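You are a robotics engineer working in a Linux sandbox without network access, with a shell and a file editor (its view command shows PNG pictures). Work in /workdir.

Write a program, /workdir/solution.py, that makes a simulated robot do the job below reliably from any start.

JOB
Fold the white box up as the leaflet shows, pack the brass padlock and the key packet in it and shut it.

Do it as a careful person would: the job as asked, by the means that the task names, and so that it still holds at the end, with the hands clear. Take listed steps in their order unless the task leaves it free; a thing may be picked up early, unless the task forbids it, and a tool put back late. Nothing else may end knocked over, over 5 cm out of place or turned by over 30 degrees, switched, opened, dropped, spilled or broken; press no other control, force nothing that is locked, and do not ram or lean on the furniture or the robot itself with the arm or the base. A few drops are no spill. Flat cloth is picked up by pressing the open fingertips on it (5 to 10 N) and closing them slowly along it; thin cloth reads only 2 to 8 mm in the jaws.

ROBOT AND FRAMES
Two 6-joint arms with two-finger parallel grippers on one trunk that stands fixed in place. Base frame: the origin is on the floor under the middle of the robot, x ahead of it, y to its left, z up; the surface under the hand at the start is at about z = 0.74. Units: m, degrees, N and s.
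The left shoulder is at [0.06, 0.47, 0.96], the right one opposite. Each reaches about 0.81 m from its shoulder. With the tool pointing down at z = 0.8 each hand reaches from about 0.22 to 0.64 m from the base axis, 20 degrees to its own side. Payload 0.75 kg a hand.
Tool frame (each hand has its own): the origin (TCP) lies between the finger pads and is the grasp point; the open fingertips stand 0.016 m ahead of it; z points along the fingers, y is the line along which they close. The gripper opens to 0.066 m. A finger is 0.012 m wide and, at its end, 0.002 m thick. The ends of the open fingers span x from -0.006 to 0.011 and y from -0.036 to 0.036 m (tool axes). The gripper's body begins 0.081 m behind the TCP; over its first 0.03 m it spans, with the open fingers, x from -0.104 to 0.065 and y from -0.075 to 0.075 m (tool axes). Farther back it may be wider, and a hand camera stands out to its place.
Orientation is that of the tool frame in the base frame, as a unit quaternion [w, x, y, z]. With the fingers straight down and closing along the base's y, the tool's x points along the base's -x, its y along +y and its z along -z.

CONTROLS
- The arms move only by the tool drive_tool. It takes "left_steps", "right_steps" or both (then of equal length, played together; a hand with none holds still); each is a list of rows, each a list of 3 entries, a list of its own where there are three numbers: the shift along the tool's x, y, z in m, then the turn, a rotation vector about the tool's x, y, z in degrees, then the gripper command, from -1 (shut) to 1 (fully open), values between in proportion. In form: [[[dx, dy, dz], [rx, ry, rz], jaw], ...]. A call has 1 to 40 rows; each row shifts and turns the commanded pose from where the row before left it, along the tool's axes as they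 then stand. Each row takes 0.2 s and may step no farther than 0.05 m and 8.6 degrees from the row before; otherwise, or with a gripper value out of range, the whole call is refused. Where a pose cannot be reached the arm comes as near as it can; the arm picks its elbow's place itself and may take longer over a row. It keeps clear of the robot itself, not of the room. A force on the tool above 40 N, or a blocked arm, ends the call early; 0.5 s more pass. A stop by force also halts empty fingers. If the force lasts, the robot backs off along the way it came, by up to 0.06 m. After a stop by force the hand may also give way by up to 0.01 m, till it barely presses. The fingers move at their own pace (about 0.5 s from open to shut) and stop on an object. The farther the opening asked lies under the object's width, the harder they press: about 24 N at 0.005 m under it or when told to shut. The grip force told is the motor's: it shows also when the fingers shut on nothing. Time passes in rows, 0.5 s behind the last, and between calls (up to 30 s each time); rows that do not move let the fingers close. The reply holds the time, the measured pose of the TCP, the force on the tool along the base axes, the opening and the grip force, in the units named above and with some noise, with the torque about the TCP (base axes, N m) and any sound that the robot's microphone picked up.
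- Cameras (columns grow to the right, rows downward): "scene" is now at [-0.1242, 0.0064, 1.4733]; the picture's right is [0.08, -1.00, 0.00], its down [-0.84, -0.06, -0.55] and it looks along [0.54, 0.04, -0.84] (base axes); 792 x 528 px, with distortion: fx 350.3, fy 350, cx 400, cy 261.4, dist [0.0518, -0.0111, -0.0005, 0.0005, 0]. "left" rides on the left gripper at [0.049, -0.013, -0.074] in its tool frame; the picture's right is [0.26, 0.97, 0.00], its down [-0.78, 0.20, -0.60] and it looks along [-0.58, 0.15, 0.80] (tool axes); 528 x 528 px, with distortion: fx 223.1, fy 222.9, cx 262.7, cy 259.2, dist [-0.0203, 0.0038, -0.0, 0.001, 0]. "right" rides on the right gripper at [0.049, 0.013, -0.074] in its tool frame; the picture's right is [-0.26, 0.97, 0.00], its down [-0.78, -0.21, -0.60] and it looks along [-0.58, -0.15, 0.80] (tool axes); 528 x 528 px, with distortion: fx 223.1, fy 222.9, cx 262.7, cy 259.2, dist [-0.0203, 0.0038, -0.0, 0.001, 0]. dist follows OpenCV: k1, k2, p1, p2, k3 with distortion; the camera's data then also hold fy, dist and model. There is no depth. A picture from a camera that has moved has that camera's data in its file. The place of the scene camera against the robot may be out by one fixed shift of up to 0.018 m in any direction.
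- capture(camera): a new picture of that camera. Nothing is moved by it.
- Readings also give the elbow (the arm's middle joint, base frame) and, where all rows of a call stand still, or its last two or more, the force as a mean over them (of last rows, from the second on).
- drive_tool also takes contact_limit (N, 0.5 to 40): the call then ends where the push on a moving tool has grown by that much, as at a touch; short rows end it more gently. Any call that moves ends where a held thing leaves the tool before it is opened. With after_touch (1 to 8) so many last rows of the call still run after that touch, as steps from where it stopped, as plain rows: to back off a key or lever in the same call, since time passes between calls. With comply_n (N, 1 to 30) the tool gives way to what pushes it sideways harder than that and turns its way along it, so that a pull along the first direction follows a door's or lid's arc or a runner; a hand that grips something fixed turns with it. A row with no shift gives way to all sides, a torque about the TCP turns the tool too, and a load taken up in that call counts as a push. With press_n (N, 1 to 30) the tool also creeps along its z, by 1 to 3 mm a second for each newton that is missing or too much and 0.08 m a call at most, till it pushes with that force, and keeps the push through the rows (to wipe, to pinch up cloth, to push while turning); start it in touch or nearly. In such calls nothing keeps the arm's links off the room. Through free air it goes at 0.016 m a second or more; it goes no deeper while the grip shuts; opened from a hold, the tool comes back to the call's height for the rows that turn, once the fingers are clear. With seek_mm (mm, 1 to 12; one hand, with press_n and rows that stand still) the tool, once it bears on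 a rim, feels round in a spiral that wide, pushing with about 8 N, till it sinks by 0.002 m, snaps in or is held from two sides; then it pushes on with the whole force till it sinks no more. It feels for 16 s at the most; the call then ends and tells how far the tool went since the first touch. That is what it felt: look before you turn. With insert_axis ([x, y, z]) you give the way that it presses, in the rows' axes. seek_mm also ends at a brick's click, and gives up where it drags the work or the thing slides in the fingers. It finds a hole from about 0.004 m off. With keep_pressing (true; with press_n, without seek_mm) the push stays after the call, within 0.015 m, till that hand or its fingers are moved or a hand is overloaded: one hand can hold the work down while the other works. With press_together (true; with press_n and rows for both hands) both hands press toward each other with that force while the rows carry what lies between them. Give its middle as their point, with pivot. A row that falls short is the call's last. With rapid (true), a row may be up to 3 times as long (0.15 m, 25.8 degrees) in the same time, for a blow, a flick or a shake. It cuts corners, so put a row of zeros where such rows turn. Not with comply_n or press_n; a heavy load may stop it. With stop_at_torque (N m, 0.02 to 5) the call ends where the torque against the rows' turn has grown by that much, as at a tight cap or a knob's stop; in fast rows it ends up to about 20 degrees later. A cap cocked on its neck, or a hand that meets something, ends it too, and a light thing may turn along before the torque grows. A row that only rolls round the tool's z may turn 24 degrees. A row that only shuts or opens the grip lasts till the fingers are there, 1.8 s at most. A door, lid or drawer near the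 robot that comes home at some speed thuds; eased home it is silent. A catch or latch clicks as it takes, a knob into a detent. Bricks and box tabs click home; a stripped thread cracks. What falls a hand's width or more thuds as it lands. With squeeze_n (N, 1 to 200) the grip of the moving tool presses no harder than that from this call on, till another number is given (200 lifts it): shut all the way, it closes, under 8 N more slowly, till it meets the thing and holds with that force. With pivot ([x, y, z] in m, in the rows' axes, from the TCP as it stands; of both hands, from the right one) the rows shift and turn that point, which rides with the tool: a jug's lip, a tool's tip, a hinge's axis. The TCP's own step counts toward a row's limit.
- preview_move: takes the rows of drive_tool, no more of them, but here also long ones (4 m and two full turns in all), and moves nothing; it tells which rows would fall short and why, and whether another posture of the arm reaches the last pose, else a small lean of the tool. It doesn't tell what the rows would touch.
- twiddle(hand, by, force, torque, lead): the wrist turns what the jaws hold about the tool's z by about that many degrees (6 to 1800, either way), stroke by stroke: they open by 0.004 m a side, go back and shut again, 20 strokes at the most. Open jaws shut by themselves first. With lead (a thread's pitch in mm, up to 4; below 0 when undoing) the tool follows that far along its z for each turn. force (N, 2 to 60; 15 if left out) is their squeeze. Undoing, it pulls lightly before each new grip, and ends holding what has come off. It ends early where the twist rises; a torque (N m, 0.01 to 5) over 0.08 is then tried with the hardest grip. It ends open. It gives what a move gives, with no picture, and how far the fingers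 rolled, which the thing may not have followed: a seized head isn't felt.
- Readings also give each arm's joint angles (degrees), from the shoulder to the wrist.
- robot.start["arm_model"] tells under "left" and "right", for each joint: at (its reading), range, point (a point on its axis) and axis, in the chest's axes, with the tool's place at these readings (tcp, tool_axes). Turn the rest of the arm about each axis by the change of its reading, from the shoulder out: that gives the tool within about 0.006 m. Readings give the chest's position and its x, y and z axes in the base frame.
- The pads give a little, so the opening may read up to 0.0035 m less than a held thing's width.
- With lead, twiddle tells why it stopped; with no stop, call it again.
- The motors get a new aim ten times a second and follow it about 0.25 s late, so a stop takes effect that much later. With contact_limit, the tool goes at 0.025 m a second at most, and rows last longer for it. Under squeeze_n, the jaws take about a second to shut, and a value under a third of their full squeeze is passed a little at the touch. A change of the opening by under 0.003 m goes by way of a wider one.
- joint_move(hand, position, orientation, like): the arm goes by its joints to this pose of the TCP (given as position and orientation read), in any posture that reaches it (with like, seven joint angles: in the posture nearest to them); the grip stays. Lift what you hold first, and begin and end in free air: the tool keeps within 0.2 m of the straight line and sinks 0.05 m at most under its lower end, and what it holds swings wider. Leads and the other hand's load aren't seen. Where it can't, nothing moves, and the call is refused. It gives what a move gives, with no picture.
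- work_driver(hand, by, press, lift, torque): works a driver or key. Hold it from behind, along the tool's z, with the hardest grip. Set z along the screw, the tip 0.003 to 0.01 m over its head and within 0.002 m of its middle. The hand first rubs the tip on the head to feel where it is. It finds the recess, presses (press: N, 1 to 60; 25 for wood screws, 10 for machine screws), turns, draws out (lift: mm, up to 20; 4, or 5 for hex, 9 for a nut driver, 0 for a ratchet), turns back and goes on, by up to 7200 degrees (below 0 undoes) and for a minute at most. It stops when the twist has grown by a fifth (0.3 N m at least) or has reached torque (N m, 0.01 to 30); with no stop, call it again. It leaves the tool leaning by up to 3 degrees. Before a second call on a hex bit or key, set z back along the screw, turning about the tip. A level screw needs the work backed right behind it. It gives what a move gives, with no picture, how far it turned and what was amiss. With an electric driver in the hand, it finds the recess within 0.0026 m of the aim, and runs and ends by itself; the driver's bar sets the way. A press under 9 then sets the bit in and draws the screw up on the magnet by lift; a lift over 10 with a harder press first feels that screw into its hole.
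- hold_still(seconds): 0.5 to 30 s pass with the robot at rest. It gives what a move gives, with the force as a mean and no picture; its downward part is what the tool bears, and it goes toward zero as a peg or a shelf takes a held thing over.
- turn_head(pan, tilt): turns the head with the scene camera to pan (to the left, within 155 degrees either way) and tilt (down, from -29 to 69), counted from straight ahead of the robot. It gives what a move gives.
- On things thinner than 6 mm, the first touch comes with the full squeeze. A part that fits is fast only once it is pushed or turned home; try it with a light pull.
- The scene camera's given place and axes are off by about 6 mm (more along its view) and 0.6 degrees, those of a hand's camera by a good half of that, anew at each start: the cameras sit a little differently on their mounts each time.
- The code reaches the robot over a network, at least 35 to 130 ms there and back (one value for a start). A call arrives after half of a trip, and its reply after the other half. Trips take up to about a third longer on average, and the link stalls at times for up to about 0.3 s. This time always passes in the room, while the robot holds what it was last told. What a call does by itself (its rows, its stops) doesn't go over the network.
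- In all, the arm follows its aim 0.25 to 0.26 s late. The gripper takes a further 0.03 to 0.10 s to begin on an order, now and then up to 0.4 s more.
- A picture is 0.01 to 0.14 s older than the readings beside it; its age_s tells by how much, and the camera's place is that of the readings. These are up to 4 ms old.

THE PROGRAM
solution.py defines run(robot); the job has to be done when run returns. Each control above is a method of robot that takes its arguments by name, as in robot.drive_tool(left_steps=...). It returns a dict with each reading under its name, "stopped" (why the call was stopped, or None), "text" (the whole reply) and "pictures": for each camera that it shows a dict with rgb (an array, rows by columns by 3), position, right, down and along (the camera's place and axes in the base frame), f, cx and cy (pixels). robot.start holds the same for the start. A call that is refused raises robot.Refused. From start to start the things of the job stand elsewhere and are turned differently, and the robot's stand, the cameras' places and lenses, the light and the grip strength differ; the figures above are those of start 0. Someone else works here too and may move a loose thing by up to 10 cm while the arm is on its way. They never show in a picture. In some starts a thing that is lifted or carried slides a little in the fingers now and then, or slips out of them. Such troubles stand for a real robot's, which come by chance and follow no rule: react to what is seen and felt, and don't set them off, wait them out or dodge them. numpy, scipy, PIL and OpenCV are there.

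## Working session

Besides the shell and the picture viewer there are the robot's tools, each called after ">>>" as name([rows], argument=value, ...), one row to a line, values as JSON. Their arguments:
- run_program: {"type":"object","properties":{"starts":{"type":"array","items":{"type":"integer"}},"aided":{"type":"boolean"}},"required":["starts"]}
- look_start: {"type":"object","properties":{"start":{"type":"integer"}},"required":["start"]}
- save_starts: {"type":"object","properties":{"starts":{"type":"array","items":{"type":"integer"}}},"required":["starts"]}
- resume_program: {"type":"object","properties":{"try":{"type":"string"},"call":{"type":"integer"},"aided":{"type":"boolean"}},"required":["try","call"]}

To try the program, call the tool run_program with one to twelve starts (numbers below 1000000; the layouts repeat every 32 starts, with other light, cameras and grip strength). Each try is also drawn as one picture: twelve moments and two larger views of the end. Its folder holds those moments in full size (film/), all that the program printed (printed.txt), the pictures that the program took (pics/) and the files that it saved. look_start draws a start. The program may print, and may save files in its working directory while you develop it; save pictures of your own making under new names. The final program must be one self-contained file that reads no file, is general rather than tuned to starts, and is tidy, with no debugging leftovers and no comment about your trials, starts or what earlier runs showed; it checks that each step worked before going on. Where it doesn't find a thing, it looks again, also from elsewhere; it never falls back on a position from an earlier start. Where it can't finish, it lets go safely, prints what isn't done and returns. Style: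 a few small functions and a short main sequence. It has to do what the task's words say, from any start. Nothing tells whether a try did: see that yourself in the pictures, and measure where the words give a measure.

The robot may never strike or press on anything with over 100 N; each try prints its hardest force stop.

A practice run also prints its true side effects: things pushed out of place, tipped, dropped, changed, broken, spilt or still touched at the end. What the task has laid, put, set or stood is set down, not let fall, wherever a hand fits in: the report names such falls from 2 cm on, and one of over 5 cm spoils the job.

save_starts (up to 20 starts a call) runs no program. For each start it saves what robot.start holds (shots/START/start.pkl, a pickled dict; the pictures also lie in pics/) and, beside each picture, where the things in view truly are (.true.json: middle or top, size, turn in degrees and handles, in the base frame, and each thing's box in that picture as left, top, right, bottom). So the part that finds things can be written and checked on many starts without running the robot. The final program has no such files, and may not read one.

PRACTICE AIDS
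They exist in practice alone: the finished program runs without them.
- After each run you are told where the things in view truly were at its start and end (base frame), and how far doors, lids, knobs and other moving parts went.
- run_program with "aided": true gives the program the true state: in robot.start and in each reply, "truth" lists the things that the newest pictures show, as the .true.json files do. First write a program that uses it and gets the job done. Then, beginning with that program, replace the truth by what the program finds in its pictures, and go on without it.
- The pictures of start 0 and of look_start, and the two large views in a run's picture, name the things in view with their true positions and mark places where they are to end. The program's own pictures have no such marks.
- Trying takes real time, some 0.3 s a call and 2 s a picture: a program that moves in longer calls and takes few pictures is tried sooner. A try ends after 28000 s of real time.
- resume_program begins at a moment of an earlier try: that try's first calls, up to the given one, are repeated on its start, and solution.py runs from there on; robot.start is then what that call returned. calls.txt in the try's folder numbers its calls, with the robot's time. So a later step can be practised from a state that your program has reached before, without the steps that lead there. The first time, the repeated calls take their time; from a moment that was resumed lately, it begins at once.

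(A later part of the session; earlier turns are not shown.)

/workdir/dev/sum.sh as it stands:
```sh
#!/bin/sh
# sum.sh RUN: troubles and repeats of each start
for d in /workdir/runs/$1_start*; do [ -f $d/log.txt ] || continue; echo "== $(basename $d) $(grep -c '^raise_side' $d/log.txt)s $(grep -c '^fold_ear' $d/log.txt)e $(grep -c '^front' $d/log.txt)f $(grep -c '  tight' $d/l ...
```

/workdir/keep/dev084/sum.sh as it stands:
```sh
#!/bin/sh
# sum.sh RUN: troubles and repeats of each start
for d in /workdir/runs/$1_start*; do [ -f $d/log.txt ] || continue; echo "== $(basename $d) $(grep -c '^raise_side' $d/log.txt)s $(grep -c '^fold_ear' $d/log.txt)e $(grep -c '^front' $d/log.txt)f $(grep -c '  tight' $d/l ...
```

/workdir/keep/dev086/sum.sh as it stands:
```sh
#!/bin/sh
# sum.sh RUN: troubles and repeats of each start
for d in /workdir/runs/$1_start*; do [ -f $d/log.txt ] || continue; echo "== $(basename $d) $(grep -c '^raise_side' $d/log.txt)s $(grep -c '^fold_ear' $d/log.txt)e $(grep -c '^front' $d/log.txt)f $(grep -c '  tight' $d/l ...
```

>>> run_program(starts=[38,35,42,34,29,30,54,59], aided=true)

```text
start 38: the program ran to its end; ended at 688 s after 381 calls; force stops 0; side effects: none; picture: runs/098_start38/film.png
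truly, at the start (base frame, m): white box middle [0.529, -0.231, 0.741], turned 167.0 degrees; brass padlock middle [0.58, 0.158, 0.748], turned 39.0 degrees; white box inside top [0.529, -0.233, 0.743], turned 167.0 degrees; key packet middle [0.455, 0.067, 0.748], turned 135.0 degrees; white box right side middle [0.419, -0.206, 0.741], turned to -0.0 degrees (shut 90.0, open 0.0); white box right back ear middle [0.398, -0.302, 0.741], turned to 0.0 degrees (shut 90.0, open 0.0); white box right front ear middle [0.44, -0.111, 0.741], turned to -0.0 degrees (shut 90.0, open 0.0); white box back wall middle [0.508, -0.327, 0.741], turned to -0.0 degrees (shut 90.0, open 0.0); white box right lid wing middle [0.387, -0.399, 0.741], turned to 0.0 degrees (shut 90.0, open 0.0); white box front wall middle [0.551, -0.135, 0.741], turned to -0.0 degrees (shut 90.0, open 0.0); white box wall top middle [0.557, -0.106, 0.741], turned to -0.0 degrees (shut 90.0, open 0.0); white box inner wall middle [0.564, -0.077, 0.741], turned to -0.0 degrees (shut 90.0, open 0.0); white box lid middle [0.488, -0.418, 0.741], turned to 0.0 degrees (shut 90.0, open 0.0); white box left side middle [0.64, -0.256, 0.741], turned to -0.0 degrees (shut 90.0, open 0.0); white box left back ear middle [0.618, -0.351, 0.741], turned to 0.0 degrees (shut 90.0, open 0.0); white box left front ear middle [0.661, -0.16, 0.741], turned to -0.0 degrees (shut 90.0, open 0.0)
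truly, at the end (base frame, m): white box middle [0.5, 0.121, 0.741], turned 179.0 degrees; brass padlock middle [0.573, 0.262, 0.748], turned 91.0 degrees; white box inside top [0.5, 0.12, 0.743], turned 179.0 degrees; key packet middle [0.452, 0.262, 0.748], turned 179.0 degrees; white box lid flap middle [0.497, -0.129, 0.847], turned to 16.2 degrees (shut 90.0, open 0.0); white box wall top middle [0.501, 0.19, 0.794], turned to 94.4 degrees (shut 90.0, open 0.0); white box right front ear middle [0.444, 0.19, 0.768], turned to 89.6 degrees (shut 90.0, open 0.0); white box front wall middle [0.501, 0.193, 0.768], turned to 89.5 degrees (shut 90.0, open 0.0); white box inner wall middle [0.501, 0.186, 0.768], turned to 84.9 degrees (shut 90.0, open 0.0); white box right side middle [0.414, 0.122, 0.768], turned to 90.4 degrees (shut 90.0, open 0.0); white box right lid wing middle [0.396, -0.057, 0.801], turned to 0.1 degrees (shut 90.0, open 0.0); white box lid middle [0.498, -0.055, 0.799], turned to -0.5 degrees (shut 90.0, open 0.0); white box left lid wing middle [0.579, -0.049, 0.818], turned to 94.8 degrees (shut 90.0, open 0.0); white box right back ear middle [0.443, 0.054, 0.768], turned to 90.8 degrees (shut 90.0, open 0.0); white box left side middle [0.587, 0.12, 0.768], turned to 90.3 degrees (shut 90.0, open 0.0); white box left back ear middle [0.557, 0.053, 0.768], turned to 90.8 degrees (shut 90.0, open 0.0)
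truly, parts that move: white box right side turns from 90 (shut) to 0 (open) degrees: -0 at the start, -0 to 154.6 on the way, 90.4 at the end; white box right back ear turns from 90 (shut) to 0 (open) degrees: 0 at the start, -57.8 to 159.5 on the way, 90.8 at the end; white box right front ear turns from 90 (shut) to 0 (open) degrees: -0 at the start, -55.4 to 160.7 on the way, 89.6 at the end; white box back wall turns from 90 (shut) to 0 (open) degrees: -0 at the start, -0.9 to 75.9 on the way, 29.2 at the end; white box right lid wing turns from 90 (shut) to 0 (open) degrees: 0 at the start, 0 to 0.1 on the way, 0.1 at the end; white box front wall turns from 90 (shut) to 0 (open) degrees: -0 at the start, -0.1 to 90.5 on the way, 89.5 at the end; white box wall top turns from 90 (shut) to 0 (open) degrees: -0 at the start, -0 to 94.9 on the way, 94.4 at the end; white box inner wall turns from 90 (shut) to 0 (open) degrees: -0 at the start, -0 to 110.3 on the way, 84.9 at the end
FAILED the panel ('wing', 1) would not stay folded t688 box 500 121 179  R=90 L=90 rf=90 lf=90 rb=91 lb=91 F=90 T=94 I=85 B=29 lw=95 flap=16

start 35: the program ran to its end; ended at 269 s after 160 calls; force stops 0; side effects: none; picture: runs/098_start35/film.png
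truly, at the start (base frame, m): white box middle [0.465, -0.177, 0.741], turned -12.0 degrees; brass padlock middle [0.383, 0.188, 0.748], turned -121.0 degrees; white box inside top [0.465, -0.176, 0.743], turned -12.0 degrees; key packet middle [0.607, 0.177, 0.748], turned -143.0 degrees; white box left side middle [0.354, -0.154, 0.741], turned to -0.0 degrees (shut 90.0, open 0.0); white box left back ear middle [0.375, -0.058, 0.741], turned to 0.0 degrees (shut 90.0, open 0.0); white box left front ear middle [0.334, -0.249, 0.741], turned to -0.0 degrees (shut 90.0, open 0.0); white box left lid wing middle [0.405, 0.034, 0.741], turned to 0.0 degrees (shut 90.0, open 0.0); white box back wall middle [0.485, -0.081, 0.741], turned to -0.0 degrees (shut 90.0, open 0.0); white box lid middle [0.505, 0.01, 0.741], turned to 0.0 degrees (shut 90.0, open 0.0); white box front wall middle [0.445, -0.273, 0.741], turned to -0.0 degrees (shut 90.0, open 0.0); white box wall top middle [0.439, -0.303, 0.741], turned to -0.0 degrees (shut 90.0, open 0.0); white box lid flap middle [0.523, 0.096, 0.741], turned to 0.0 degrees (shut 90.0, open 0.0); white box inner wall middle [0.432, -0.331, 0.741], turned to -0.0 degrees (shut 90.0, open 0.0); white box right side middle [0.576, -0.201, 0.741], turned to -0.0 degrees (shut 90.0, open 0.0); white box right back ear middle [0.596, -0.105, 0.741], turned to 0.0 degrees (shut 90.0, open 0.0)
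truly, at the end (base frame, m): white box middle [0.477, -0.022, 0.741], turned -16.0 degrees; brass padlock middle [0.451, -0.432, 0.748], turned 89.0 degrees; white box inside top [0.478, -0.02, 0.743], turned -16.0 degrees; key packet middle [0.345, -0.429, 0.748], turned 179.0 degrees; white box front wall middle [0.451, -0.116, 0.742], turned to 0.0 degrees (shut 90.0, open 0.0); white box wall top middle [0.443, -0.145, 0.742], turned to 0.0 degrees (shut 90.0, open 0.0); white box inner wall middle [0.435, -0.174, 0.742], turned to 0.0 degrees (shut 90.0, open 0.0); white box left back ear middle [0.395, 0.102, 0.742], turned to 0.4 degrees (shut 90.0, open 0.0); white box back wall middle [0.504, 0.073, 0.742], turned to 0.1 degrees (shut 90.0, open 0.0); white box left side middle [0.368, 0.009, 0.742], turned to 0.6 degrees (shut 90.0, open 0.0); white box left front ear middle [0.342, -0.085, 0.742], turned to -0.0 degrees (shut 90.0, open 0.0); white box left lid wing middle [0.431, 0.193, 0.742], turned to 0.2 degrees (shut 90.0, open 0.0); white box right front ear middle [0.56, -0.146, 0.742], turned to -0.0 degrees (shut 90.0, open 0.0); white box lid middle [0.529, 0.163, 0.742], turned to -0.1 degrees (shut 90.0, open 0.0); white box right side middle [0.586, -0.052, 0.742], turned to 0.3 degrees (shut 90.0, open 0.0); white box right back ear middle [0.612, 0.042, 0.742], turned to 0.3 degrees (shut 90.0, open 0.0)
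truly, parts that move: white box left side turns from 90 (shut) to 0 (open) degrees: -0 at the start, -0 to 0.6 on the way, 0.6 at the end; white box left back ear turns from 90 (shut) to 0 (open) degrees: 0 at the start, 0 to 0.4 on the way, 0.4 at the end; white box left front ear turns from 90 (shut) to 0 (open) degrees: -0 at the start, -0 to -0 on the way, -0 at the end; white box left lid wing turns from 90 (shut) to 0 (open) degrees: 0 at the start, 0 to 0.2 on the way, 0.2 at the end; white box back wall turns from 90 (shut) to 0 (open) degrees: -0 at the start, -0 to 0.1 on the way, 0.1 at the end; white box lid turns from 90 (shut) to 0 (open) degrees: 0 at the start, -0.1 to 0 on the way, -0.1 at the end; white box front wall turns from 90 (shut) to 0 (open) degrees: -0 at the start, -0 to 0.1 on the way, 0 at the end; white box wall top turns from 90 (shut) to 0 (open) degrees: -0 at the start, -0 to -0 on the way, 0 at the end
FAILED the box would not slide to its place t269 box 477 -22 344

start 42: the program ran to its end; ended at 842 s after 448 calls; force stops 0; side effects: none; picture: runs/098_start42/film.png
truly, at the start (base frame, m): white box middle [0.364, -0.126, 0.741], turned -17.0 degrees; brass padlock middle [0.559, 0.128, 0.748], turned -108.0 degrees; white box inside top [0.364, -0.125, 0.743], turned -17.0 degrees; key packet middle [0.355, 0.209, 0.748], turned 56.0 degrees; white box lid flap middle [0.445, 0.141, 0.741], turned to 0.0 degrees (shut 90.0, open 0.0); white box left lid wing middle [0.323, 0.089, 0.741], turned to 0.0 degrees (shut 90.0, open 0.0); white box lid middle [0.419, 0.057, 0.741], turned to 0.0 degrees (shut 90.0, open 0.0); white box right lid wing middle [0.518, 0.03, 0.741], turned to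 0.0 degrees (shut 90.0, open 0.0); white box left back ear middle [0.284, 0.0, 0.741], turned to 0.0 degrees (shut 90.0, open 0.0); white box back wall middle [0.392, -0.032, 0.741], turned to -0.0 degrees (shut 90.0, open 0.0); white box left side middle [0.255, -0.094, 0.741], turned to -0.0 degrees (shut 90.0, open 0.0); white box left front ear middle [0.227, -0.187, 0.741], turned to -0.0 degrees (shut 90.0, open 0.0); white box right back ear middle [0.5, -0.066, 0.741], turned to 0.0 degrees (shut 90.0, open 0.0); white box front wall middle [0.335, -0.22, 0.741], turned to -0.0 degrees (shut 90.0, open 0.0); white box wall top middle [0.326, -0.249, 0.741], turned to -0.0 degrees (shut 90.0, open 0.0); white box inner wall middle [0.318, -0.277, 0.741], turned to -0.0 degrees (shut 90.0, open 0.0)
truly, at the end (base frame, m): white box middle [0.385, -0.039, 0.741], turned 0.0 degrees; lever key middle [0.316, 0.527, 0.781], turned -90.0 degrees; lock cover middle [0.413, 0.663, 0.747], turned -93.0 degrees; deadbolt middle [0.314, 0.693, 0.749], turned -86.0 degrees; keyhole curtain middle [0.376, 0.772, 0.749], turned -65.0 degrees; yellow screwdriver middle [0.513, 0.698, 0.755], turned -88.0 degrees; white box wall top middle [0.384, -0.107, 0.794], turned to 93.8 degrees (shut 90.0, open 0.0); white box front wall middle [0.384, -0.11, 0.768], turned to 89.5 degrees (shut 90.0, open 0.0); white box inner wall middle [0.384, -0.103, 0.768], turned to 85.5 degrees (shut 90.0, open 0.0)
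truly, parts that move: white box lid flap turns from 90 (shut) to 0 (open) degrees: 0 at the start, -0.1 to 114.1 on the way, 86.4 at the end; white box left lid wing turns from 90 (shut) to 0 (open) degrees: 0 at the start, 0 to 160.7 on the way, 93.5 at the end; white box lid turns from 90 (shut) to 0 (open) degrees: 0 at the start, -0.4 to 93.3 on the way, 93.3 at the end; white box right lid wing turns from 90 (shut) to 0 (open) degrees: 0 at the start, 0 to 162.1 on the way, 94 at the end; white box left back ear turns from 90 (shut) to 0 (open) degrees: 0 at the start, -68.7 to 159.8 on the way, 89.5 at the end; white box back wall turns from 90 (shut) to 0 (open) degrees: -0 at the start, -0.7 to 90.5 on the way, 87.7 at the end; white box left side turns from 90 (shut) to 0 (open) degrees: -0 at the start, -0 to 158 on the way, 90 at the end; white box left front ear turns from 90 (shut) to 0 (open) degrees: -0 at the start, -68.8 to 160.4 on the way, 89.6 at the end
END t842 box 385 -39 0  R=90 L=90 rf=90 lf=90 rb=90 lb=90 F=90 T=94 I=86 B=88 lid=93 rw=94 lw=94 flap=86

start 34: the program ran to its end; ended at 734 s after 376 calls; force stops 0; side effects: none; picture: runs/098_start34/film.png
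truly, at the start (base frame, m): white box middle [0.469, -0.123, 0.741], turned 175.0 degrees; brass padlock middle [0.291, 0.162, 0.748], turned 54.0 degrees; white box inside top [0.469, -0.124, 0.743], turned 175.0 degrees; key packet middle [0.442, 0.141, 0.748], turned -158.0 degrees; white box right side middle [0.357, -0.112, 0.741], turned to -0.0 degrees (shut 90.0, open 0.0); white box right front ear middle [0.366, -0.015, 0.741], turned to -0.0 degrees (shut 90.0, open 0.0); white box right back ear middle [0.348, -0.209, 0.741], turned to 0.0 degrees (shut 90.0, open 0.0); white box inner wall middle [0.484, 0.034, 0.741], turned to -0.0 degrees (shut 90.0, open 0.0); white box wall top middle [0.481, 0.005, 0.741], turned to -0.0 degrees (shut 90.0, open 0.0); white box front wall middle [0.478, -0.025, 0.741], turned to -0.0 degrees (shut 90.0, open 0.0); white box back wall middle [0.46, -0.22, 0.741], turned to -0.0 degrees (shut 90.0, open 0.0); white box right lid wing middle [0.35, -0.307, 0.741], turned to 0.0 degrees (shut 90.0, open 0.0); lever key middle [0.366, 0.477, 0.781], turned -90.0 degrees; white box lid middle [0.452, -0.313, 0.741], turned to -0.0 degrees (shut 90.0, open 0.0)
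truly, at the end (base frame, m): lever key middle [0.366, 0.477, 0.781], turned -90.0 degrees; deadbolt middle [0.364, 0.643, 0.749], turned -86.0 degrees; lock cover middle [0.463, 0.613, 0.747], turned -93.0 degrees; keyhole curtain middle [0.426, 0.722, 0.749], turned -65.0 degrees; yellow screwdriver middle [0.563, 0.648, 0.755], turned -88.0 degrees; white box wall top middle [0.392, 0.103, 0.794], turned to 94.0 degrees (shut 90.0, open 0.0); white box front wall middle [0.392, 0.107, 0.768], turned to 89.5 degrees (shut 90.0, open 0.0); white box inner wall middle [0.392, 0.1, 0.768], turned to 85.2 degrees (shut 90.0, open 0.0); lock case middle [0.403, 0.848, 0.76], turned -90.0 degrees
truly, parts that move: white box right side turns from 90 (shut) to 0 (open) degrees: -0 at the start, -0 to 157.1 on the way, 90.4 at the end; white box right front ear turns from 90 (shut) to 0 (open) degrees: -0 at the start, -66.3 to 159 on the way, 89.6 at the end; white box right back ear turns from 90 (shut) to 0 (open) degrees: 0 at the start, -62.1 to 163.3 on the way, 89.5 at the end; white box inner wall turns from 90 (shut) to 0 (open) degrees: -0 at the start, -0.1 to 110 on the way, 85.2 at the end; white box wall top turns from 90 (shut) to 0 (open) degrees: -0 at the start, -0.1 to 94.4 on the way, 94 at the end; white box front wall turns from 90 (shut) to 0 (open) degrees: -0 at the start, -0.1 to 90.6 on the way, 89.5 at the end; white box back wall turns from 90 (shut) to 0 (open) degrees: -0 at the start, -0.7 to 90.6 on the way, 87.8 at the end; white box right lid wing turns from 90 (shut) to 0 (open) degrees: 0 at the start, 0 to 159.8 on the way, 93.4 at the end
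END t734 box 390 35 178  R=90 L=90 rf=90 lf=90 rb=90 lb=90 F=90 T=94 I=85 B=88 lid=95 rw=93 lw=96 flap=85

start 29: the program ran to its end; ended at 720 s after 383 calls; force stops 0; side effects: none; picture: runs/098_start29/film.png
truly, at the start (base frame, m): white box middle [0.309, -0.032, 0.741], turned 171.0 degrees; brass padlock middle [0.276, 0.332, 0.748], turned -2.0 degrees; white box inside top [0.309, -0.034, 0.743], turned 171.0 degrees; key packet middle [0.492, 0.326, 0.748], turned -65.0 degrees; white box right side middle [0.197, -0.015, 0.741], turned to -0.0 degrees (shut 90.0, open 0.0); white box front wall middle [0.324, 0.065, 0.741], turned to -0.0 degrees (shut 90.0, open 0.0); white box back wall middle [0.294, -0.13, 0.741], turned to -0.0 degrees (shut 90.0, open 0.0); white box wall top middle [0.329, 0.094, 0.741], turned to -0.0 degrees (shut 90.0, open 0.0); white box right front ear middle [0.212, 0.081, 0.741], turned to -0.0 degrees (shut 90.0, open 0.0); white box right back ear middle [0.182, -0.111, 0.741], turned to 0.0 degrees (shut 90.0, open 0.0); white box left side middle [0.421, -0.05, 0.741], turned to -0.0 degrees (shut 90.0, open 0.0); white box inner wall middle [0.333, 0.123, 0.741], turned to -0.0 degrees (shut 90.0, open 0.0); white box left front ear middle [0.436, 0.046, 0.741], turned to -0.0 degrees (shut 90.0, open 0.0); white box left back ear middle [0.406, -0.146, 0.741], turned to 0.0 degrees (shut 90.0, open 0.0); white box lid middle [0.279, -0.221, 0.741], turned to -0.0 degrees (shut 90.0, open 0.0); white box right lid wing middle [0.178, -0.209, 0.741], turned to 0.0 degrees (shut 90.0, open 0.0)
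truly, at the end (base frame, m): lever key middle [0.266, 0.627, 0.781], turned -90.0 degrees; cover screw middle [0.263, 0.657, 0.765], turned 90.0 degrees; cover screw middle [0.263, 0.683, 0.765], turned 90.0 degrees; lock cover middle [0.363, 0.763, 0.747], turned -93.0 degrees; stock carton middle [0.65, 0.56, 0.785], turned -95.0 degrees; deadbolt middle [0.264, 0.793, 0.749], turned -86.0 degrees; white box wall top middle [0.358, 0.113, 0.794], turned to 92.3 degrees (shut 90.0, open 0.0); white box front wall middle [0.358, 0.116, 0.768], turned to 89.5 degrees (shut 90.0, open 0.0); yellow screwdriver middle [0.463, 0.798, 0.755], turned -88.0 degrees; white box inner wall middle [0.358, 0.109, 0.768], turned to 86.9 degrees (shut 90.0, open 0.0); white box lid flap middle [0.358, 0.104, 0.768], turned to 85.4 degrees (shut 90.0, open 0.0)
truly, parts that move: white box right side turns from 90 (shut) to 0 (open) degrees: -0 at the start, -0 to 157.4 on the way, 90.4 at the end; white box front wall turns from 90 (shut) to 0 (open) degrees: -0 at the start, -0.1 to 90.5 on the way, 89.5 at the end; white box back wall turns from 90 (shut) to 0 (open) degrees: -0 at the start, -0.7 to 90.6 on the way, 87.8 at the end; white box wall top turns from 90 (shut) to 0 (open) degrees: -0 at the start, -0 to 92.4 on the way, 92.3 at the end; white box right front ear turns from 90 (shut) to 0 (open) degrees: -0 at the start, -67.3 to 159.5 on the way, 89.6 at the end; white box right back ear turns from 90 (shut) to 0 (open) degrees: 0 at the start, -63.5 to 162.6 on the way, 89.5 at the end; white box left side turns from 90 (shut) to 0 (open) degrees: -0 at the start, -0 to 154.5 on the way, 90.3 at the end; white box inner wall turns from 90 (shut) to 0 (open) degrees: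 -0 at the start, -0 to 109.4 on the way, 86.9 at the end
END t720 box 358 44 180  R=90 L=90 rf=90 lf=90 rb=90 lb=90 F=90 T=92 I=87 B=88 lid=94 rw=93 lw=95 flap=85

start 30: the program ran to its end; ended at 763 s after 413 calls; force stops 1, the hardest at 40 N; side effects: none; picture: runs/098_start30/film.png
truly, at the start (base frame, m): white box middle [0.362, -0.201, 0.741], turned 152.0 degrees; brass padlock middle [0.32, 0.165, 0.748], turned 98.0 degrees; white box inside top [0.361, -0.202, 0.743], turned 152.0 degrees; key packet middle [0.404, 0.125, 0.748], turned 76.0 degrees; white box front wall middle [0.408, -0.114, 0.741], turned to -0.0 degrees (shut 90.0, open 0.0); white box back wall middle [0.315, -0.287, 0.741], turned to -0.0 degrees (shut 90.0, open 0.0); white box left side middle [0.462, -0.254, 0.741], turned to -0.0 degrees (shut 90.0, open 0.0); white box right side middle [0.262, -0.147, 0.741], turned to -0.0 degrees (shut 90.0, open 0.0); white box wall top middle [0.422, -0.088, 0.741], turned to -0.0 degrees (shut 90.0, open 0.0); white box left front ear middle [0.507, -0.168, 0.741], turned to -0.0 degrees (shut 90.0, open 0.0); white box right front ear middle [0.308, -0.062, 0.741], turned to -0.0 degrees (shut 90.0, open 0.0); white box inner wall middle [0.436, -0.062, 0.741], turned to -0.0 degrees (shut 90.0, open 0.0); white box left back ear middle [0.416, -0.34, 0.741], turned to 0.0 degrees (shut 90.0, open 0.0); white box right back ear middle [0.216, -0.234, 0.741], turned to 0.0 degrees (shut 90.0, open 0.0); white box lid middle [0.272, -0.37, 0.741], turned to -0.0 degrees (shut 90.0, open 0.0); white box left lid wing middle [0.36, -0.42, 0.741], turned to 0.0 degrees (shut 90.0, open 0.0)
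truly, at the end (base frame, m): lever key middle [0.316, 0.477, 0.781], turned -90.0 degrees; lock cover middle [0.413, 0.613, 0.747], turned -93.0 degrees; deadbolt middle [0.314, 0.643, 0.749], turned -86.0 degrees; keyhole curtain middle [0.376, 0.722, 0.749], turned -65.0 degrees; yellow screwdriver middle [0.513, 0.648, 0.755], turned -88.0 degrees; white box wall top middle [0.385, 0.105, 0.794], turned to 94.0 degrees (shut 90.0, open 0.0); white box front wall middle [0.385, 0.109, 0.768], turned to 89.5 degrees (shut 90.0, open 0.0); lock case middle [0.353, 0.848, 0.76], turned -90.0 degrees; white box inner wall middle [0.385, 0.101, 0.768], turned to 85.2 degrees (shut 90.0, open 0.0); white box lid flap middle [0.385, 0.097, 0.77], turned to 86.4 degrees (shut 90.0, open 0.0); leaflet middle [0.677, -0.293, 0.873], turned -92.0 degrees
truly, parts that move: white box front wall turns from 90 (shut) to 0 (open) degrees: -0 at the start, -0.1 to 90.5 on the way, 89.5 at the end; white box back wall turns from 90 (shut) to 0 (open) degrees: -0 at the start, -0.9 to 90.5 on the way, 87.7 at the end; white box left side turns from 90 (shut) to 0 (open) degrees: -0 at the start, -0 to 157.8 on the way, 90.4 at the end; white box right side turns from 90 (shut) to 0 (open) degrees: -0 at the start, -0 to 157.4 on the way, 90.3 at the end; white box wall top turns from 90 (shut) to 0 (open) degrees: -0 at the start, -0.1 to 94.5 on the way, 94 at the end; white box left front ear turns from 90 (shut) to 0 (open) degrees: -0 at the start, -68.5 to 160.9 on the way, 89.6 at the end; white box right front ear turns from 90 (shut) to 0 (open) degrees: -0 at the start, -67 to 159.6 on the way, 89.6 at the end; white box inner wall turns from 90 (shut) to 0 (open) degrees: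 -0 at the start, -0.1 to 109.4 on the way, 85.2 at the end
END t763 box 384 37 179  R=90 L=90 rf=90 lf=90 rb=90 lb=90 F=90 T=94 I=85 B=88 lid=93 rw=94 lw=95 flap=86

start 54: the program ran to its end; ended at 747 s after 399 calls; force stops 0; side effects: none; picture: runs/098_start54/film.png
truly, at the start (base frame, m): white box middle [0.371, -0.063, 0.741], turned 179.0 degrees; brass padlock middle [0.292, 0.151, 0.748], turned 163.0 degrees; white box inside top [0.371, -0.064, 0.743], turned 179.0 degrees; key packet middle [0.486, 0.163, 0.748], turned 175.0 degrees; white box back wall middle [0.369, -0.161, 0.741], turned to -0.0 degrees (shut 90.0, open 0.0); white box right back ear middle [0.256, -0.157, 0.741], turned to 0.0 degrees (shut 90.0, open 0.0); white box right side middle [0.258, -0.06, 0.741], turned to -0.0 degrees (shut 90.0, open 0.0); white box lid middle [0.366, -0.254, 0.741], turned to -0.0 degrees (shut 90.0, open 0.0); white box right lid wing middle [0.264, -0.254, 0.741], turned to 0.0 degrees (shut 90.0, open 0.0); white box left back ear middle [0.482, -0.163, 0.741], turned to 0.0 degrees (shut 90.0, open 0.0); white box front wall middle [0.374, 0.036, 0.741], turned to -0.0 degrees (shut 90.0, open 0.0); white box left side middle [0.484, -0.065, 0.741], turned to -0.0 degrees (shut 90.0, open 0.0); white box inner wall middle [0.375, 0.095, 0.741], turned to -0.0 degrees (shut 90.0, open 0.0); white box right front ear middle [0.261, 0.038, 0.741], turned to -0.0 degrees (shut 90.0, open 0.0); white box wall top middle [0.374, 0.066, 0.741], turned to -0.0 degrees (shut 90.0, open 0.0); white box left lid wing middle [0.468, -0.26, 0.741], turned to 0.0 degrees (shut 90.0, open 0.0)
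truly, at the end (base frame, m): lever key middle [0.316, 0.577, 0.781], turned -90.0 degrees; cover screw middle [0.313, 0.607, 0.765], turned 90.0 degrees; cover screw middle [0.313, 0.633, 0.765], turned 90.0 degrees; lock cover middle [0.413, 0.713, 0.747], turned -93.0 degrees; deadbolt middle [0.314, 0.743, 0.749], turned -86.0 degrees; yellow screwdriver middle [0.513, 0.748, 0.755], turned -88.0 degrees; keyhole curtain middle [0.376, 0.822, 0.749], turned -65.0 degrees; white box wall top middle [0.383, 0.112, 0.794], turned to 93.4 degrees (shut 90.0, open 0.0); white box front wall middle [0.382, 0.115, 0.768], turned to 89.5 degrees (shut 90.0, open 0.0); white box inner wall middle [0.383, 0.108, 0.768], turned to 85.8 degrees (shut 90.0, open 0.0)
truly, parts that move: white box back wall turns from 90 (shut) to 0 (open) degrees: -0 at the start, -0.4 to 90.5 on the way, 87.7 at the end; white box right back ear turns from 90 (shut) to 0 (open) degrees: 0 at the start, -64.2 to 161.8 on the way, 89.5 at the end; white box right side turns from 90 (shut) to 0 (open) degrees: -0 at the start, -0 to 157.8 on the way, 91 at the end; white box lid turns from 90 (shut) to 0 (open) degrees: -0 at the start, -0.5 to 93.8 on the way, 93.8 at the end; white box right lid wing turns from 90 (shut) to 0 (open) degrees: 0 at the start, 0 to 163 on the way, 95.2 at the end; white box left back ear turns from 90 (shut) to 0 (open) degrees: 0 at the start, -42.1 to 161.2 on the way, 89.5 at the end; white box front wall turns from 90 (shut) to 0 (open) degrees: -0 at the start, -0.1 to 90.5 on the way, 89.5 at the end; white box left side turns from 90 (shut) to 0 (open) degrees: -0 at the start, -0 to 151.7 on the way, 91 at the end
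END t747 box 383 43 180  R=91 L=91 rf=90 lf=90 rb=90 lb=90 F=90 T=93 I=86 B=88 lid=94 rw=95 lw=97 flap=86

start 59: the program ran to its end; ended at 787 s after 404 calls; force stops 0; side effects: none; picture: runs/098_start59/film.png
truly, at the start (base frame, m): white box middle [0.407, -0.038, 0.741], turned -168.0 degrees; brass padlock middle [0.44, 0.208, 0.748], turned -31.0 degrees; white box inside top [0.407, -0.039, 0.743], turned -168.0 degrees; key packet middle [0.602, 0.157, 0.748], turned -13.0 degrees; white box inner wall middle [0.374, 0.117, 0.741], turned to -0.0 degrees (shut 90.0, open 0.0); white box wall top middle [0.38, 0.088, 0.741], turned to -0.0 degrees (shut 90.0, open 0.0); white box front wall middle [0.386, 0.059, 0.741], turned to -0.0 degrees (shut 90.0, open 0.0); white box left front ear middle [0.497, 0.081, 0.741], turned to -0.0 degrees (shut 90.0, open 0.0); white box right side middle [0.296, -0.061, 0.741], turned to -0.0 degrees (shut 90.0, open 0.0); white box right front ear middle [0.276, 0.034, 0.741], turned to -0.0 degrees (shut 90.0, open 0.0); white box right back ear middle [0.316, -0.157, 0.741], turned to 0.0 degrees (shut 90.0, open 0.0); white box back wall middle [0.427, -0.134, 0.741], turned to -0.0 degrees (shut 90.0, open 0.0); white box left side middle [0.517, -0.014, 0.741], turned to -0.0 degrees (shut 90.0, open 0.0); white box right lid wing middle [0.347, -0.249, 0.741], turned to 0.0 degrees (shut 90.0, open 0.0); white box lid middle [0.447, -0.225, 0.741], turned to 0.0 degrees (shut 90.0, open 0.0); lever key middle [0.366, 0.527, 0.781], turned -90.0 degrees
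truly, at the end (base frame, m): lever key middle [0.366, 0.527, 0.781], turned -90.0 degrees; lock cover middle [0.463, 0.663, 0.747], turned -93.0 degrees; deadbolt middle [0.364, 0.693, 0.749], turned -86.0 degrees; keyhole curtain middle [0.426, 0.772, 0.749], turned -65.0 degrees; yellow screwdriver middle [0.563, 0.698, 0.755], turned -88.0 degrees; white box wall top middle [0.392, 0.106, 0.794], turned to 93.9 degrees (shut 90.0, open 0.0); white box front wall middle [0.392, 0.109, 0.768], turned to 89.5 degrees (shut 90.0, open 0.0)
truly, parts that move: white box inner wall turns from 90 (shut) to 0 (open) degrees: -0 at the start, -0 to 109.3 on the way, 85.4 at the end; white box wall top turns from 90 (shut) to 0 (open) degrees: -0 at the start, -0 to 94.2 on the way, 93.9 at the end; white box front wall turns from 90 (shut) to 0 (open) degrees: -0 at the start, -0.1 to 90.5 on the way, 89.5 at the end; white box left front ear turns from 90 (shut) to 0 (open) degrees: -0 at the start, -47.6 to 159.3 on the way, 89.6 at the end; white box right side turns from 90 (shut) to 0 (open) degrees: -0 at the start, -0 to 151.6 on the way, 90.2 at the end; white box right front ear turns from 90 (shut) to 0 (open) degrees: -0 at the start, -47.6 to 160 on the way, 89.6 at the end; white box right back ear turns from 90 (shut) to 0 (open) degrees: 0 at the start, -47 to 159.7 on the way, 89.5 at the end; white box back wall turns from 90 (shut) to 0 (open) degrees: -0 at the start, -0.9 to 90.5 on the way, 87.8 at the end
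END t787 box 391 37 180  R=90 L=90 rf=90 lf=90 rb=90 lb=90 F=90 T=94 I=85 B=88 lid=94 rw=96 lw=96 flap=86
```

```bash
cd /workdir; mkdir -p keep/dev098; cp dev/{core,box,eyes,ops,bench,job,dbg,final}.py keep/dev098/; dev/sum.sh 098; echo; tail -12 runs/098_start35/log.txt | cut -c1-200; echo; awk '/^crease_wing/{f=1} f' runs/098_start38/log.txt | cut -c1-230; echo; for s in 42 34 29 30 54 59; do grep -A3 '^bend_flap' runs/098_start$s/log.txt | cut -c1-170; done
```

```text
== 098_start29 2s 4e 1f 1t 2w 2fl 1l 1sh 0rh
END t720 box 358 44 180  R=90 L=90 rf=90 lf=90 rb=90 lb=90 F=90 T=92 I=87 B=88 lid=94 rw=93 lw=95 flap=85
== 098_start30 2s 4e 1f 1t 2w 2fl 1l 1sh 2rh
  ! 130.7 stopped in row 6 (right hand): the force on the tool passed its limit at 40 N (the readings are from after the
  TROUBLE drag the arms were stopped: stopped in row 6 (right hand): the force on the tool passed its lim t131 box 368 -196 152  -
  ! 661.7 stopped in row 8 (left hand): the held thing left the tool; the commanded pose is now the measured one
  TROUBLE fetch the arms were stopped: stopped in row 8 (left hand): the held thing left the tool; the com t662 box 381 30 180  -
END t763 box 384 37 179  R=90 L=90 rf=90 lf=90 rb=90 lb=90 F=90 T=94 I=85 B=88 lid=93 rw=94 lw=95 flap=86
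== 098_start34 2s 4e 1f 1t 2w 2fl 1l 1sh 2rh
END t734 box 390 35 178  R=90 L=90 rf=90 lf=90 rb=90 lb=90 F=90 T=94 I=85 B=88 lid=95 rw=93 lw=96 flap=85
== 098_start35 0s 0e 0f 0t 0w 0fl 0l 0sh 0rh
FAILED the box would not slide to its place t269 box 477 -22 344   
== 098_start38 2s 4e 1f 1t 6w 1fl 1l 0sh 3rh
  ! 599.0 left hand out of reach, approached as far as the arm can: row 18 (row 18: joint 6 at its end (1 is at the shou
  TROUBLE crease_wing the arms were stopped: out of reach t599 box 500 121 179  -
  ! 601.3 left hand out of reach, approached as far as the arm can: row 3 (row 3: joint 6 at its end (1 is at the should
  ! 602.4 left hand out of reach, approached as far as the arm can: row 3 (row 3: joint 6 at its end (1 is at the should
  ! 603.6 left hand out of reach, approached as far as the arm can: row 3 (row 3: joint 6 at its end (1 is at the should
  ! 617.6 left hand out of reach, approached as far as the arm can: row 18 (row 18: joint 6 at its end (1 is at the shou
  TROUBLE crease_wing the arms were stopped: out of reach t618 box 500 121 179  -
  ! 619.9 left hand out of reach, approached as far as the arm can: row 3 (row 3: joint 6 at its end (1 is at the should
  ! 621.1 left hand out of reach, approached as far as the arm can: row 3 (row 3: joint 6 at its end (1 is at the should
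  ! 622.2 left hand out of reach, approached as far as the arm can: row 3 (row 3: joint 6 at its end (1 is at the should
  ! 636.5 left hand out of reach, approached as far as the arm can: row 19 (row 19: joint 6 at its end (1 is at the shou
  TROUBLE crease_wing the arms were stopped: out of reach t636 box 500 121 179  -
  ! 638.8 left hand out of reach, approached as far as the arm can: row 3 (row 3: joint 6 at its end (1 is at the should
  ! 640.2 left hand out of reach, approached as far as the arm can: row 3 (row 3: joint 6 at its end (1 is at the should
  ! 641.4 left hand out of reach, approached as far as the arm can: row 3 (row 3: joint 6 at its end (1 is at the should
  ! 656.0 left hand out of reach, approached as far as the arm can: row 19 (row 19: joint 6 at its end (1 is at the shou
  TROUBLE crease_wing the arms were stopped: out of reach t656 box 500 121 179  -
  ! 658.4 left hand out of reach, approached as far as the arm can: row 3 (row 3: joint 6 at its end (1 is at the should
  ! 659.6 left hand out of reach, approached as far as the arm can: row 3 (row 3: joint 6 at its end (1 is at the should
  ! 660.8 left hand out of reach, approached as far as the arm can: row 3 (row 3: joint 6 at its end (1 is at the should
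  ! 675.0 left hand out of reach, approached as far as the arm can: row 18 (row 18: joint 6 at its end (1 is at the shou
  TROUBLE crease_wing the arms were stopped: out of reach t675 box 500 121 179  -
  ! 677.4 left hand out of reach, approached as far as the arm can: row 3 (row 3: joint 6 at its end (1 is at the should
  ! 678.6 left hand out of reach, approached as far as the arm can: row 3 (row 3: joint 6 at its end (1 is at the should
  ! 679.8 left hand out of reach, approached as far as the arm can: row 3 (row 3: joint 6 at its end (1 is at the should
FAILED the panel ('wing', 1) would not stay folded t688 box 500 121 179  R=90 L=90 rf=90 lf=90 rb=91 lb=91 F=90 T=94 I=85 B=29 lw=95 flap=16 
== 098_start42 2s 4e 1f 2t 2w 3fl 1l 1sh 1rh
  TROUBLE fetch the jaws did not get the thing t136 box 364 -126 343  -
END t842 box 385 -39 0  R=90 L=90 rf=90 lf=90 rb=90 lb=90 F=90 T=94 I=86 B=88 lid=93 rw=94 lw=94 flap=86
== 098_start54 2s 4e 1f 2t 2w 2fl 1l 1sh 0rh
  ! 17.0 left hand out of reach, approached as far as the arm can: row 3 (row 3: joint 6 at its end (1 is at the should
  TROUBLE travel the arms were stopped: out of reach t17 box 371 -63 179  -
  TROUBLE fetch the jaws did not get the thing t110 box 371 -63 179  -
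END t747 box 383 43 180  R=91 L=91 rf=90 lf=90 rb=90 lb=90 F=90 T=93 I=86 B=88 lid=94 rw=95 lw=97 flap=86
== 098_start59 2s 4e 1f 1t 3w 2fl 1l 1sh 1rh
  TROUBLE fetch the jaws did not get the thing t704 box 387 32 180  -
END t787 box 391 37 180  R=90 L=90 rf=90 lf=90 rb=90 lb=90 F=90 T=94 I=85 B=88 lid=94 rw=96 lw=96 flap=86

  grip r e[3 2 6] r[0 0 0] F[-10  -9   8] g42.3/29
  found packet 0.80 [ 350 -425] 266 d[ 2 -1] -3
  found padlock 0.73 [ 472 -427] 90 d[2 1] 1
look#111 1.00 t177 box 471 -179 348  d[-1  0] 0.5  l0.97[ 1.   0.8  0.8  0.1 -4.2 -1.9 -0. ] l1.11[ 1.1  0.9  0.7 -0.  -4.2 -1.7 -0.4]
look#118 1.00 t191 box 485 -69 346  d[-1  0] 0.1  
look#125 1.00 t204 box 488 -67 346  d[-1  0] 0.2  
look#132 0.99 t217 box 490 -65 346  d[-1  0] 0.4  
look#139 0.99 t230 box 493 -61 346  d[-1  0] 0.3  
look#146 1.00 t243 box 496 -55 345  d[-1  0] 0.7  
look#153 1.00 t256 box 498 -51 345  d[-1  0] 0.3  
look#160 1.00 t269 box 477 -22 344  d[-1  1] 0.9  
FAILED the box would not slide to its place t269 box 477 -22 344   

crease_wing ('wing', -1)
  flat t550 box 418 114 180 tilt28 B=28 l e[-1  1  0] r[0 0 0] F[ 0  0 19] g0.3/23
  F32 off 1 1st(-1 lw=28) 2nd(-5 lw=36) lw=156 [-28.  13.] held lw=162 [-29.  11.] F[ 2. -2.  5.]
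look#308 0.82 t584 box 419 125 180  d[ 0 -2] -0.6 lw=95(-1) 
look#316 0.84 t594 box 500 121 179  d[ 0 -1] 0.2  
crease_wing ('wing', 1)
  ! 599.0 left hand out of reach, approached as far as the arm can: row 18 (row 18: joint 6 at its end (1 is at the shou
  TROUBLE crease_wing the arms were stopped: out of reach t599 box 500 121 179  -
  ! 601.3 left hand out of reach, approached as far as the arm can: row 3 (row 3: joint 6 at its end (1 is at the should
  ! 602.4 left hand out of reach, approached as far as the arm can: row 3 (row 3: joint 6 at its end (1 is at the should
  ! 603.6 left hand out of reach, approached as far as the arm can: row 3 (row 3: joint 6 at its end (1 is at the should
look#329 0.85 t612 box 500 121 179  d[ 0 -1] 0.2  l0.98[ 0.8  0.8  0.2  0.5 -3.1 -5.   0.9  1. ]
crease_wing ('wing', 1)
  ! 617.6 left hand out of reach, approached as far as the arm can: row 18 (row 18: joint 6 at its end (1 is at the shou
  TROUBLE crease_wing the arms were stopped: out of reach t618 box 500 121 179  -
  ! 619.9 left hand out of reach, approached as far as the arm can: row 3 (row 3: joint 6 at its end (1 is at the should
  ! 621.1 left hand out of reach, approached as far as the arm can: row 3 (row 3: joint 6 at its end (1 is at the should
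  ! 622.2 left hand out of reach, approached as far as the arm can: row 3 (row 3: joint 6 at its end (1 is at the should
look#342 0.85 t630 box 500 121 179  d[ 0 -1] 0.2  l0.98[ 0.8  0.8  0.2  0.5 -3.1  0.8 -4.4 -4.4 -4.4 -5.   0.9  1. ]
crease_wing ('wing', 1)
  ! 636.5 left hand out of reach, approached as far as the arm can: row 19 (row 19: joint 6 at its end (1 is at the shou
  TROUBLE crease_wing the arms were stopped: out of reach t636 box 500 121 179  -
  ! 638.8 left hand out of reach, approached as far as the arm can: row 3 (row 3: joint 6 at its end (1 is at the should
  ! 640.2 left hand out of reach, approached as far as the arm can: row 3 (row 3: joint 6 at its end (1 is at the should
  ! 641.4 left hand out of reach, approached as far as the arm can: row 3 (row 3: joint 6 at its end (1 is at the should
look#355 0.85 t650 box 500 121 179  d[ 0 -1] 0.2  l0.98[ 0.8  0.8  0.2  0.5 -3.1  0.8 -4.4 -4.4 -4.4  0.8 -4.4 -4.4 -4.4 -5.   0.9  1. ]
crease_wing ('wing', 1)
  ! 656.0 left hand out of reach, approached as far as the arm can: row 19 (row 19: joint 6 at its end (1 is at the shou
  TROUBLE crease_wing the arms were stopped: out of reach t656 box 500 121 179  -
  ! 658.4 left hand out of reach, approached as far as the arm can: row 3 (row 3: joint 6 at its end (1 is at the should
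  ! 659.6 left hand out of reach, approached as far as the arm can: row 3 (row 3: joint 6 at its end (1 is at the should
  ! 660.8 left hand out of reach, approached as far as the arm can: row 3 (row 3: joint 6 at its end (1 is at the should
look#368 0.84 t669 box 500 121 179  d[ 0 -1] 0.1  l0.98[ 0.8  0.8  0.2  0.5 -3.1  0.8 -4.4 -4.4 -4.4  0.8 -4.4 -4.4 -4.4  0.8 -4.4 -4.3 -4.4 -5.   0.9  1. ]
crease_wing ('wing', 1)
  ! 675.0 left hand out of reach, approached as far as the arm can: row 18 (row 18: joint 6 at its end (1 is at the shou
  TROUBLE crease_wing the arms were stopped: out of reach t675 box 500 121 179  -
  ! 677.4 left hand out of reach, approached as far as the arm can: row 3 (row 3: joint 6 at its end (1 is at the should
  ! 678.6 left hand out of reach, approached as far as the arm can: row 3 (row 3: joint 6 at its end (1 is at the should
  ! 679.8 left hand out of reach, approached as far as the arm can: row 3 (row 3: joint 6 at its end (1 is at the should
look#381 0.85 t688 box 500 121 179  d[ 0 -1] 0.2  l0.98[ 0.8  0.8  0.2  0.5 -3.1  0.8 -4.4 -4.4 -4.4  0.8 -4.4 -4.4 -4.4  0.8 -4.4 -4.4 -4.4  0.8 -4.3 -4.4 -4.4 -5.   0.9  1. ]
FAILED the panel ('wing', 1) would not stay folded t688 box 500 121 179  R=90 L=90 rf=90 lf=90 rb=91 lb=91 F=90 T=94 I=85 B=29 lw=95 flap=16 

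bend_flap flap
  took t740 box 382 -31 0  flap=18 l e[ 2 -2  0] r[0 0 0] F[ 1 -1  4] g2.3/21
  bent t745 box 383 -33 0  lid=1 flap=114 l e[2 0 0] r[0 0 0] F[-9 15  2] g2.2/21
look#399 0.87 t752 box 381 -33 359  d[1 1] -0.0 rb=86(+6) flap=58(+1) 
bend_flap flap
  took t628 box 388 27 179  B=30 flap=18 r e[0 2 1] r[0 0 0] F[1 1 4] g1.9/28
  bent t633 box 388 32 179  B=28 lid=2 flap=114 r e[0 2 1] r[0 0 0] F[ -6 -11   3] g1.9/28
look#327 0.80 t640 box 386 29 180  d[-1 -1] -0.0 flap=58(-1) 
bend_flap flap
  took t614 box 352 35 181  flap=18 r e[-1  2  0] r[0 0 1] F[0 1 3] g1.9/33
  bent t619 box 358 39 179  lid=2 flap=115 r e[-1  1  0] r[0 0 0] F[ -8 -13   4] g1.9/33
look#334 0.85 t626 box 354 38 180  d[0 0] -0.3 flap=58(-0) 
bend_flap flap
  took t636 box 382 27 180  flap=19 r e[-1  1  0] r[0 0 0] F[1 3 4] g1.8/27
  bent t642 box 385 31 179  lid=2 flap=115 r e[0 0 0] r[0 0 0] F[ -8 -13   3] g1.8/27
look#345 0.81 t649 box 381 30 180  d[-1  0] 0.5 flap=58(-0) 
bend_flap flap
  took t642 box 380 36 181  flap=17 r e[-2  3  1] r[0 0 0] F[0 2 4] g2.1/33
  bent t647 box 384 40 180 tilt1 lid=2 flap=115 r e[-1  0  0] r[ 0  0 -1] F[ -7 -12   3] g2.1/33
look#350 0.84 t654 box 379 39 181  d[ 0 -1] -0.1 flap=58(-0) 
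bend_flap flap
  took t657 box 389 30 180  flap=18 r e[0 0 1] r[0 0 0] F[1 1 4] g1.9/33
  bent t662 box 389 31 180  lid=1 flap=115 r e[ 0 -1  1] r[0 0 0] F[ -8 -14   3] g1.9/33
look#337 0.80 t669 box 387 32 180  d[ 0 -1] 0.5 flap=58(+0) 
```

```bash
cd /workdir; for d in runs/08[4-9]_start* runs/09*_start*; do [ -f $d/log.txt ] || continue; grep -q '^ready' $d/log.txt || continue; echo -n "$(basename $d | sed 's/_start/:/') "; awk '/^raise_side/{exit} /^look#/{printf "(%s %s) ", $5,$6} /TROUBLE drag/{printf "STOP "}' $d/log.txt; echo; done | awk 'NF>3' | cut -c1-150
```

```text
084:38 (529 -231) (528 -132) (525 -32) (518 -25) 
084:43 (397 -213) (409 -111) (413 -27) 
084:49 (418 -183) (449 -85) (468 -29) 
084:51 (340 -151) (388 -53) 
084:60 (458 -101) (465 -23) 
084:67 (466 -179) (478 -66) (480 -65) (483 -63) (485 -61) (489 -51) (475 -18) 
084:74 (363 -127) (362 -14) 
084:95 (387 4) (396 -18) 
086:129 (422 -65) (425 -30) 
086:66 (469 -123) (436 -30) 
086:72 (342 23) (372 -13) 
086:73 (354 -215) STOP (359 -211) (373 -99) (381 -25) 
094:15 (327 -49) (370 -68) 
094:44 (375 -117) (375 -88) 
094:45 (446 -94) (458 -31) 
094:54 (371 -63) (378 -19) 
095:54 (371 -63) (380 -20) 
095:90 (427 -89) (469 -21) 
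096:54 (371 -63) (380 -19) 
096:90 (427 -89) (470 -22) 
097:30 (362 -201) STOP (368 -194) (377 -90) (381 -28) 
097:34 (469 -123) (440 -29) (431 -31) 
097:35 (465 -178) STOP (477 -160) (482 -51) (478 -24) 
097:38 (529 -231) (529 -134) (524 -32) (518 -24) 
097:42 (364 -128) (398 -20) 
097:54 (371 -63) (379 -19) 
098:30 (362 -201) STOP (367 -196) (376 -95) (379 -26) 
098:34 (469 -123) (440 -34) (428 -31) 
098:35 (471 -179) (485 -69) (488 -67) (490 -65) (493 -61) (496 -55) (498 -51) (477 -22) 
098:38 (529 -231) (528 -132) (526 -32) (520 -25) 
098:42 (364 -128) (401 -22) 
098:54 (371 -63) (381 -20) 
```

```bash
cd /workdir; for s in 42 54 59; do grep -B3 -A4 'did not get' runs/098_start$s/log.txt | cut -c1-130; echo; done; awk '/^ease_flap/{f=1} /^raise_lid/{f=0} f' runs/098_start42/log.txt | cut -c1-200; awk '/^crease_wing/{f=1} /^bend_flap/{f=0} f' runs/098_start59/log.txt | cut -c1-200; grep -h '^  F[0-9]' runs/098_start*/log.txt | cut -c1-80 | sort | awk '{print $1,$3,$4,$5,$6,$7}' | column -c 200
```

```text
  found padlock 0.72 [ 332 -384] 274 d[ 1 -1] 4
  found packet 0.79 [359 207] 146 d[ 3 -1] 0
  grip l e[1 0 0] r[0 0 0] F[ 2 -2  3] g0.0/17
  TROUBLE fetch the jaws did not get the thing t136 box 364 -126 343  -
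  found packet 0.75 [418 244] 140 d[ 3 -2] -1
  found padlock 0.71 [ 330 -382] 270 d[-1  1] 0
  found packet 0.80 [419 245] 137 d[ 4 -1] -4
  grip l e[ 1 -1  1] r[0 0 0] F[ 5 -1  6] g42.6/21

  found packet 0.76 [492 160] 266 d[ 1 -1] 1
  found padlock 0.77 [303 165] 165 d[2 1] 2
  grip l e[2 0 1] r[0 0 0] F[ 1 -3  6] g8.4/33
  TROUBLE fetch the jaws did not get the thing t110 box 371 -63 179  -
  found padlock 0.73 [344 180] 134 d[ 0 -2] -1
  found packet 0.76 [492 160] 266 d[ 1 -1] 1
  found padlock 0.78 [345 181] 137 d[ 1 -1] 2
  grip l e[ 0  1 -1] r[0 0 0] F[0 0 7] g39.6/33

  found packet 0.66 [322 266] 94 d[ 0 -1] 3
  found packet 0.86 [323 267] 91 d[1 0] 0
  grip l e[-1  3  0] r[0 0 0] F[-1  2  2] g0.1/26
  TROUBLE fetch the jaws did not get the thing t704 box 387 32 180  -
look#369 0.80 t714 box 387 32 180  d[1 0] 0.4  
  holds padlock [0.49, 0.62, 0.29]
  holds packet [0.21, 0.25, 0.2]
  found packet 0.71 [306 208] 90 d[0 1] -1

ease_flap flap
  F20 off 1 1st(-20 -) 2nd(-1 flap=27) flap=7 [13. 33.] held - [13. 33.] F[-8.  7.  2.]
look#305 0.93 t555 box 378 -91 1  d[1 0] -0.7 flap=7(+1) 
ease_flap flap
  F17 off -0 1st(-3 flap=33) 2nd(-7 flap=48) flap=61 [22. 30.] held - [22. 30.] F[-6. 10. -2.]
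look#318 0.94 t584 box 375 -97 1  d[1 0] -0.2 flap=30(-1) 
crease_wing ('wing', -1)
  flat t513 box 381 111 179 tilt28 B=28 l e[0 4 0] r[0 0 0] F[-2  4 20] g0.2/26
  F16 off -1 1st(-1 lw=28) 2nd(-5 lw=37) lw=160 [-30.  12.] held lw=164 [-31.  11.] F[ 3. -1.  6.]
look#277 0.81 t553 box 382 120 179  d[ 0 -1] -0.2 lw=96(-1) 
look#285 0.80 t563 box 413 124 180  d[ 0 -2] -0.4  
crease_wing ('wing', 1)
  flat t570 box 413 115 179 tilt28 - l e[-1  3  0] r[0 0 0] F[ 3 -2 17] g0.0/26
  F21 off 1 1st(-1 rw=18) 2nd(-2 rw=29) rw=159 [-28.  12.] held rw=161 [-30.  11.] F[-7. -3.  6.]
look#304 0.79 t606 box 413 123 180  d[-1 -1] -0.2 rw=95(-6) 
crease_wing ('wing', 1)
  flat t615 box 413 114 180 tilt28 - l e[0 3 0] r[0 0 0] F[ 0  0 20] g0.1/27
  rw=164 [-31.  11.] held - [-32.  12.] F[-8. -6.  6.]
look#320 0.80 t639 box 413 123 180  d[ 0 -1] -0.2 rw=97(-4) 
  rehome False l e[-2  1  6] r[-1 -1  0] F[ 1 -2 -2] g45.8/0
look#329 0.87 t651 box 389 33 180  d[ 0 -1] 0.3  bash: column: command not found
```

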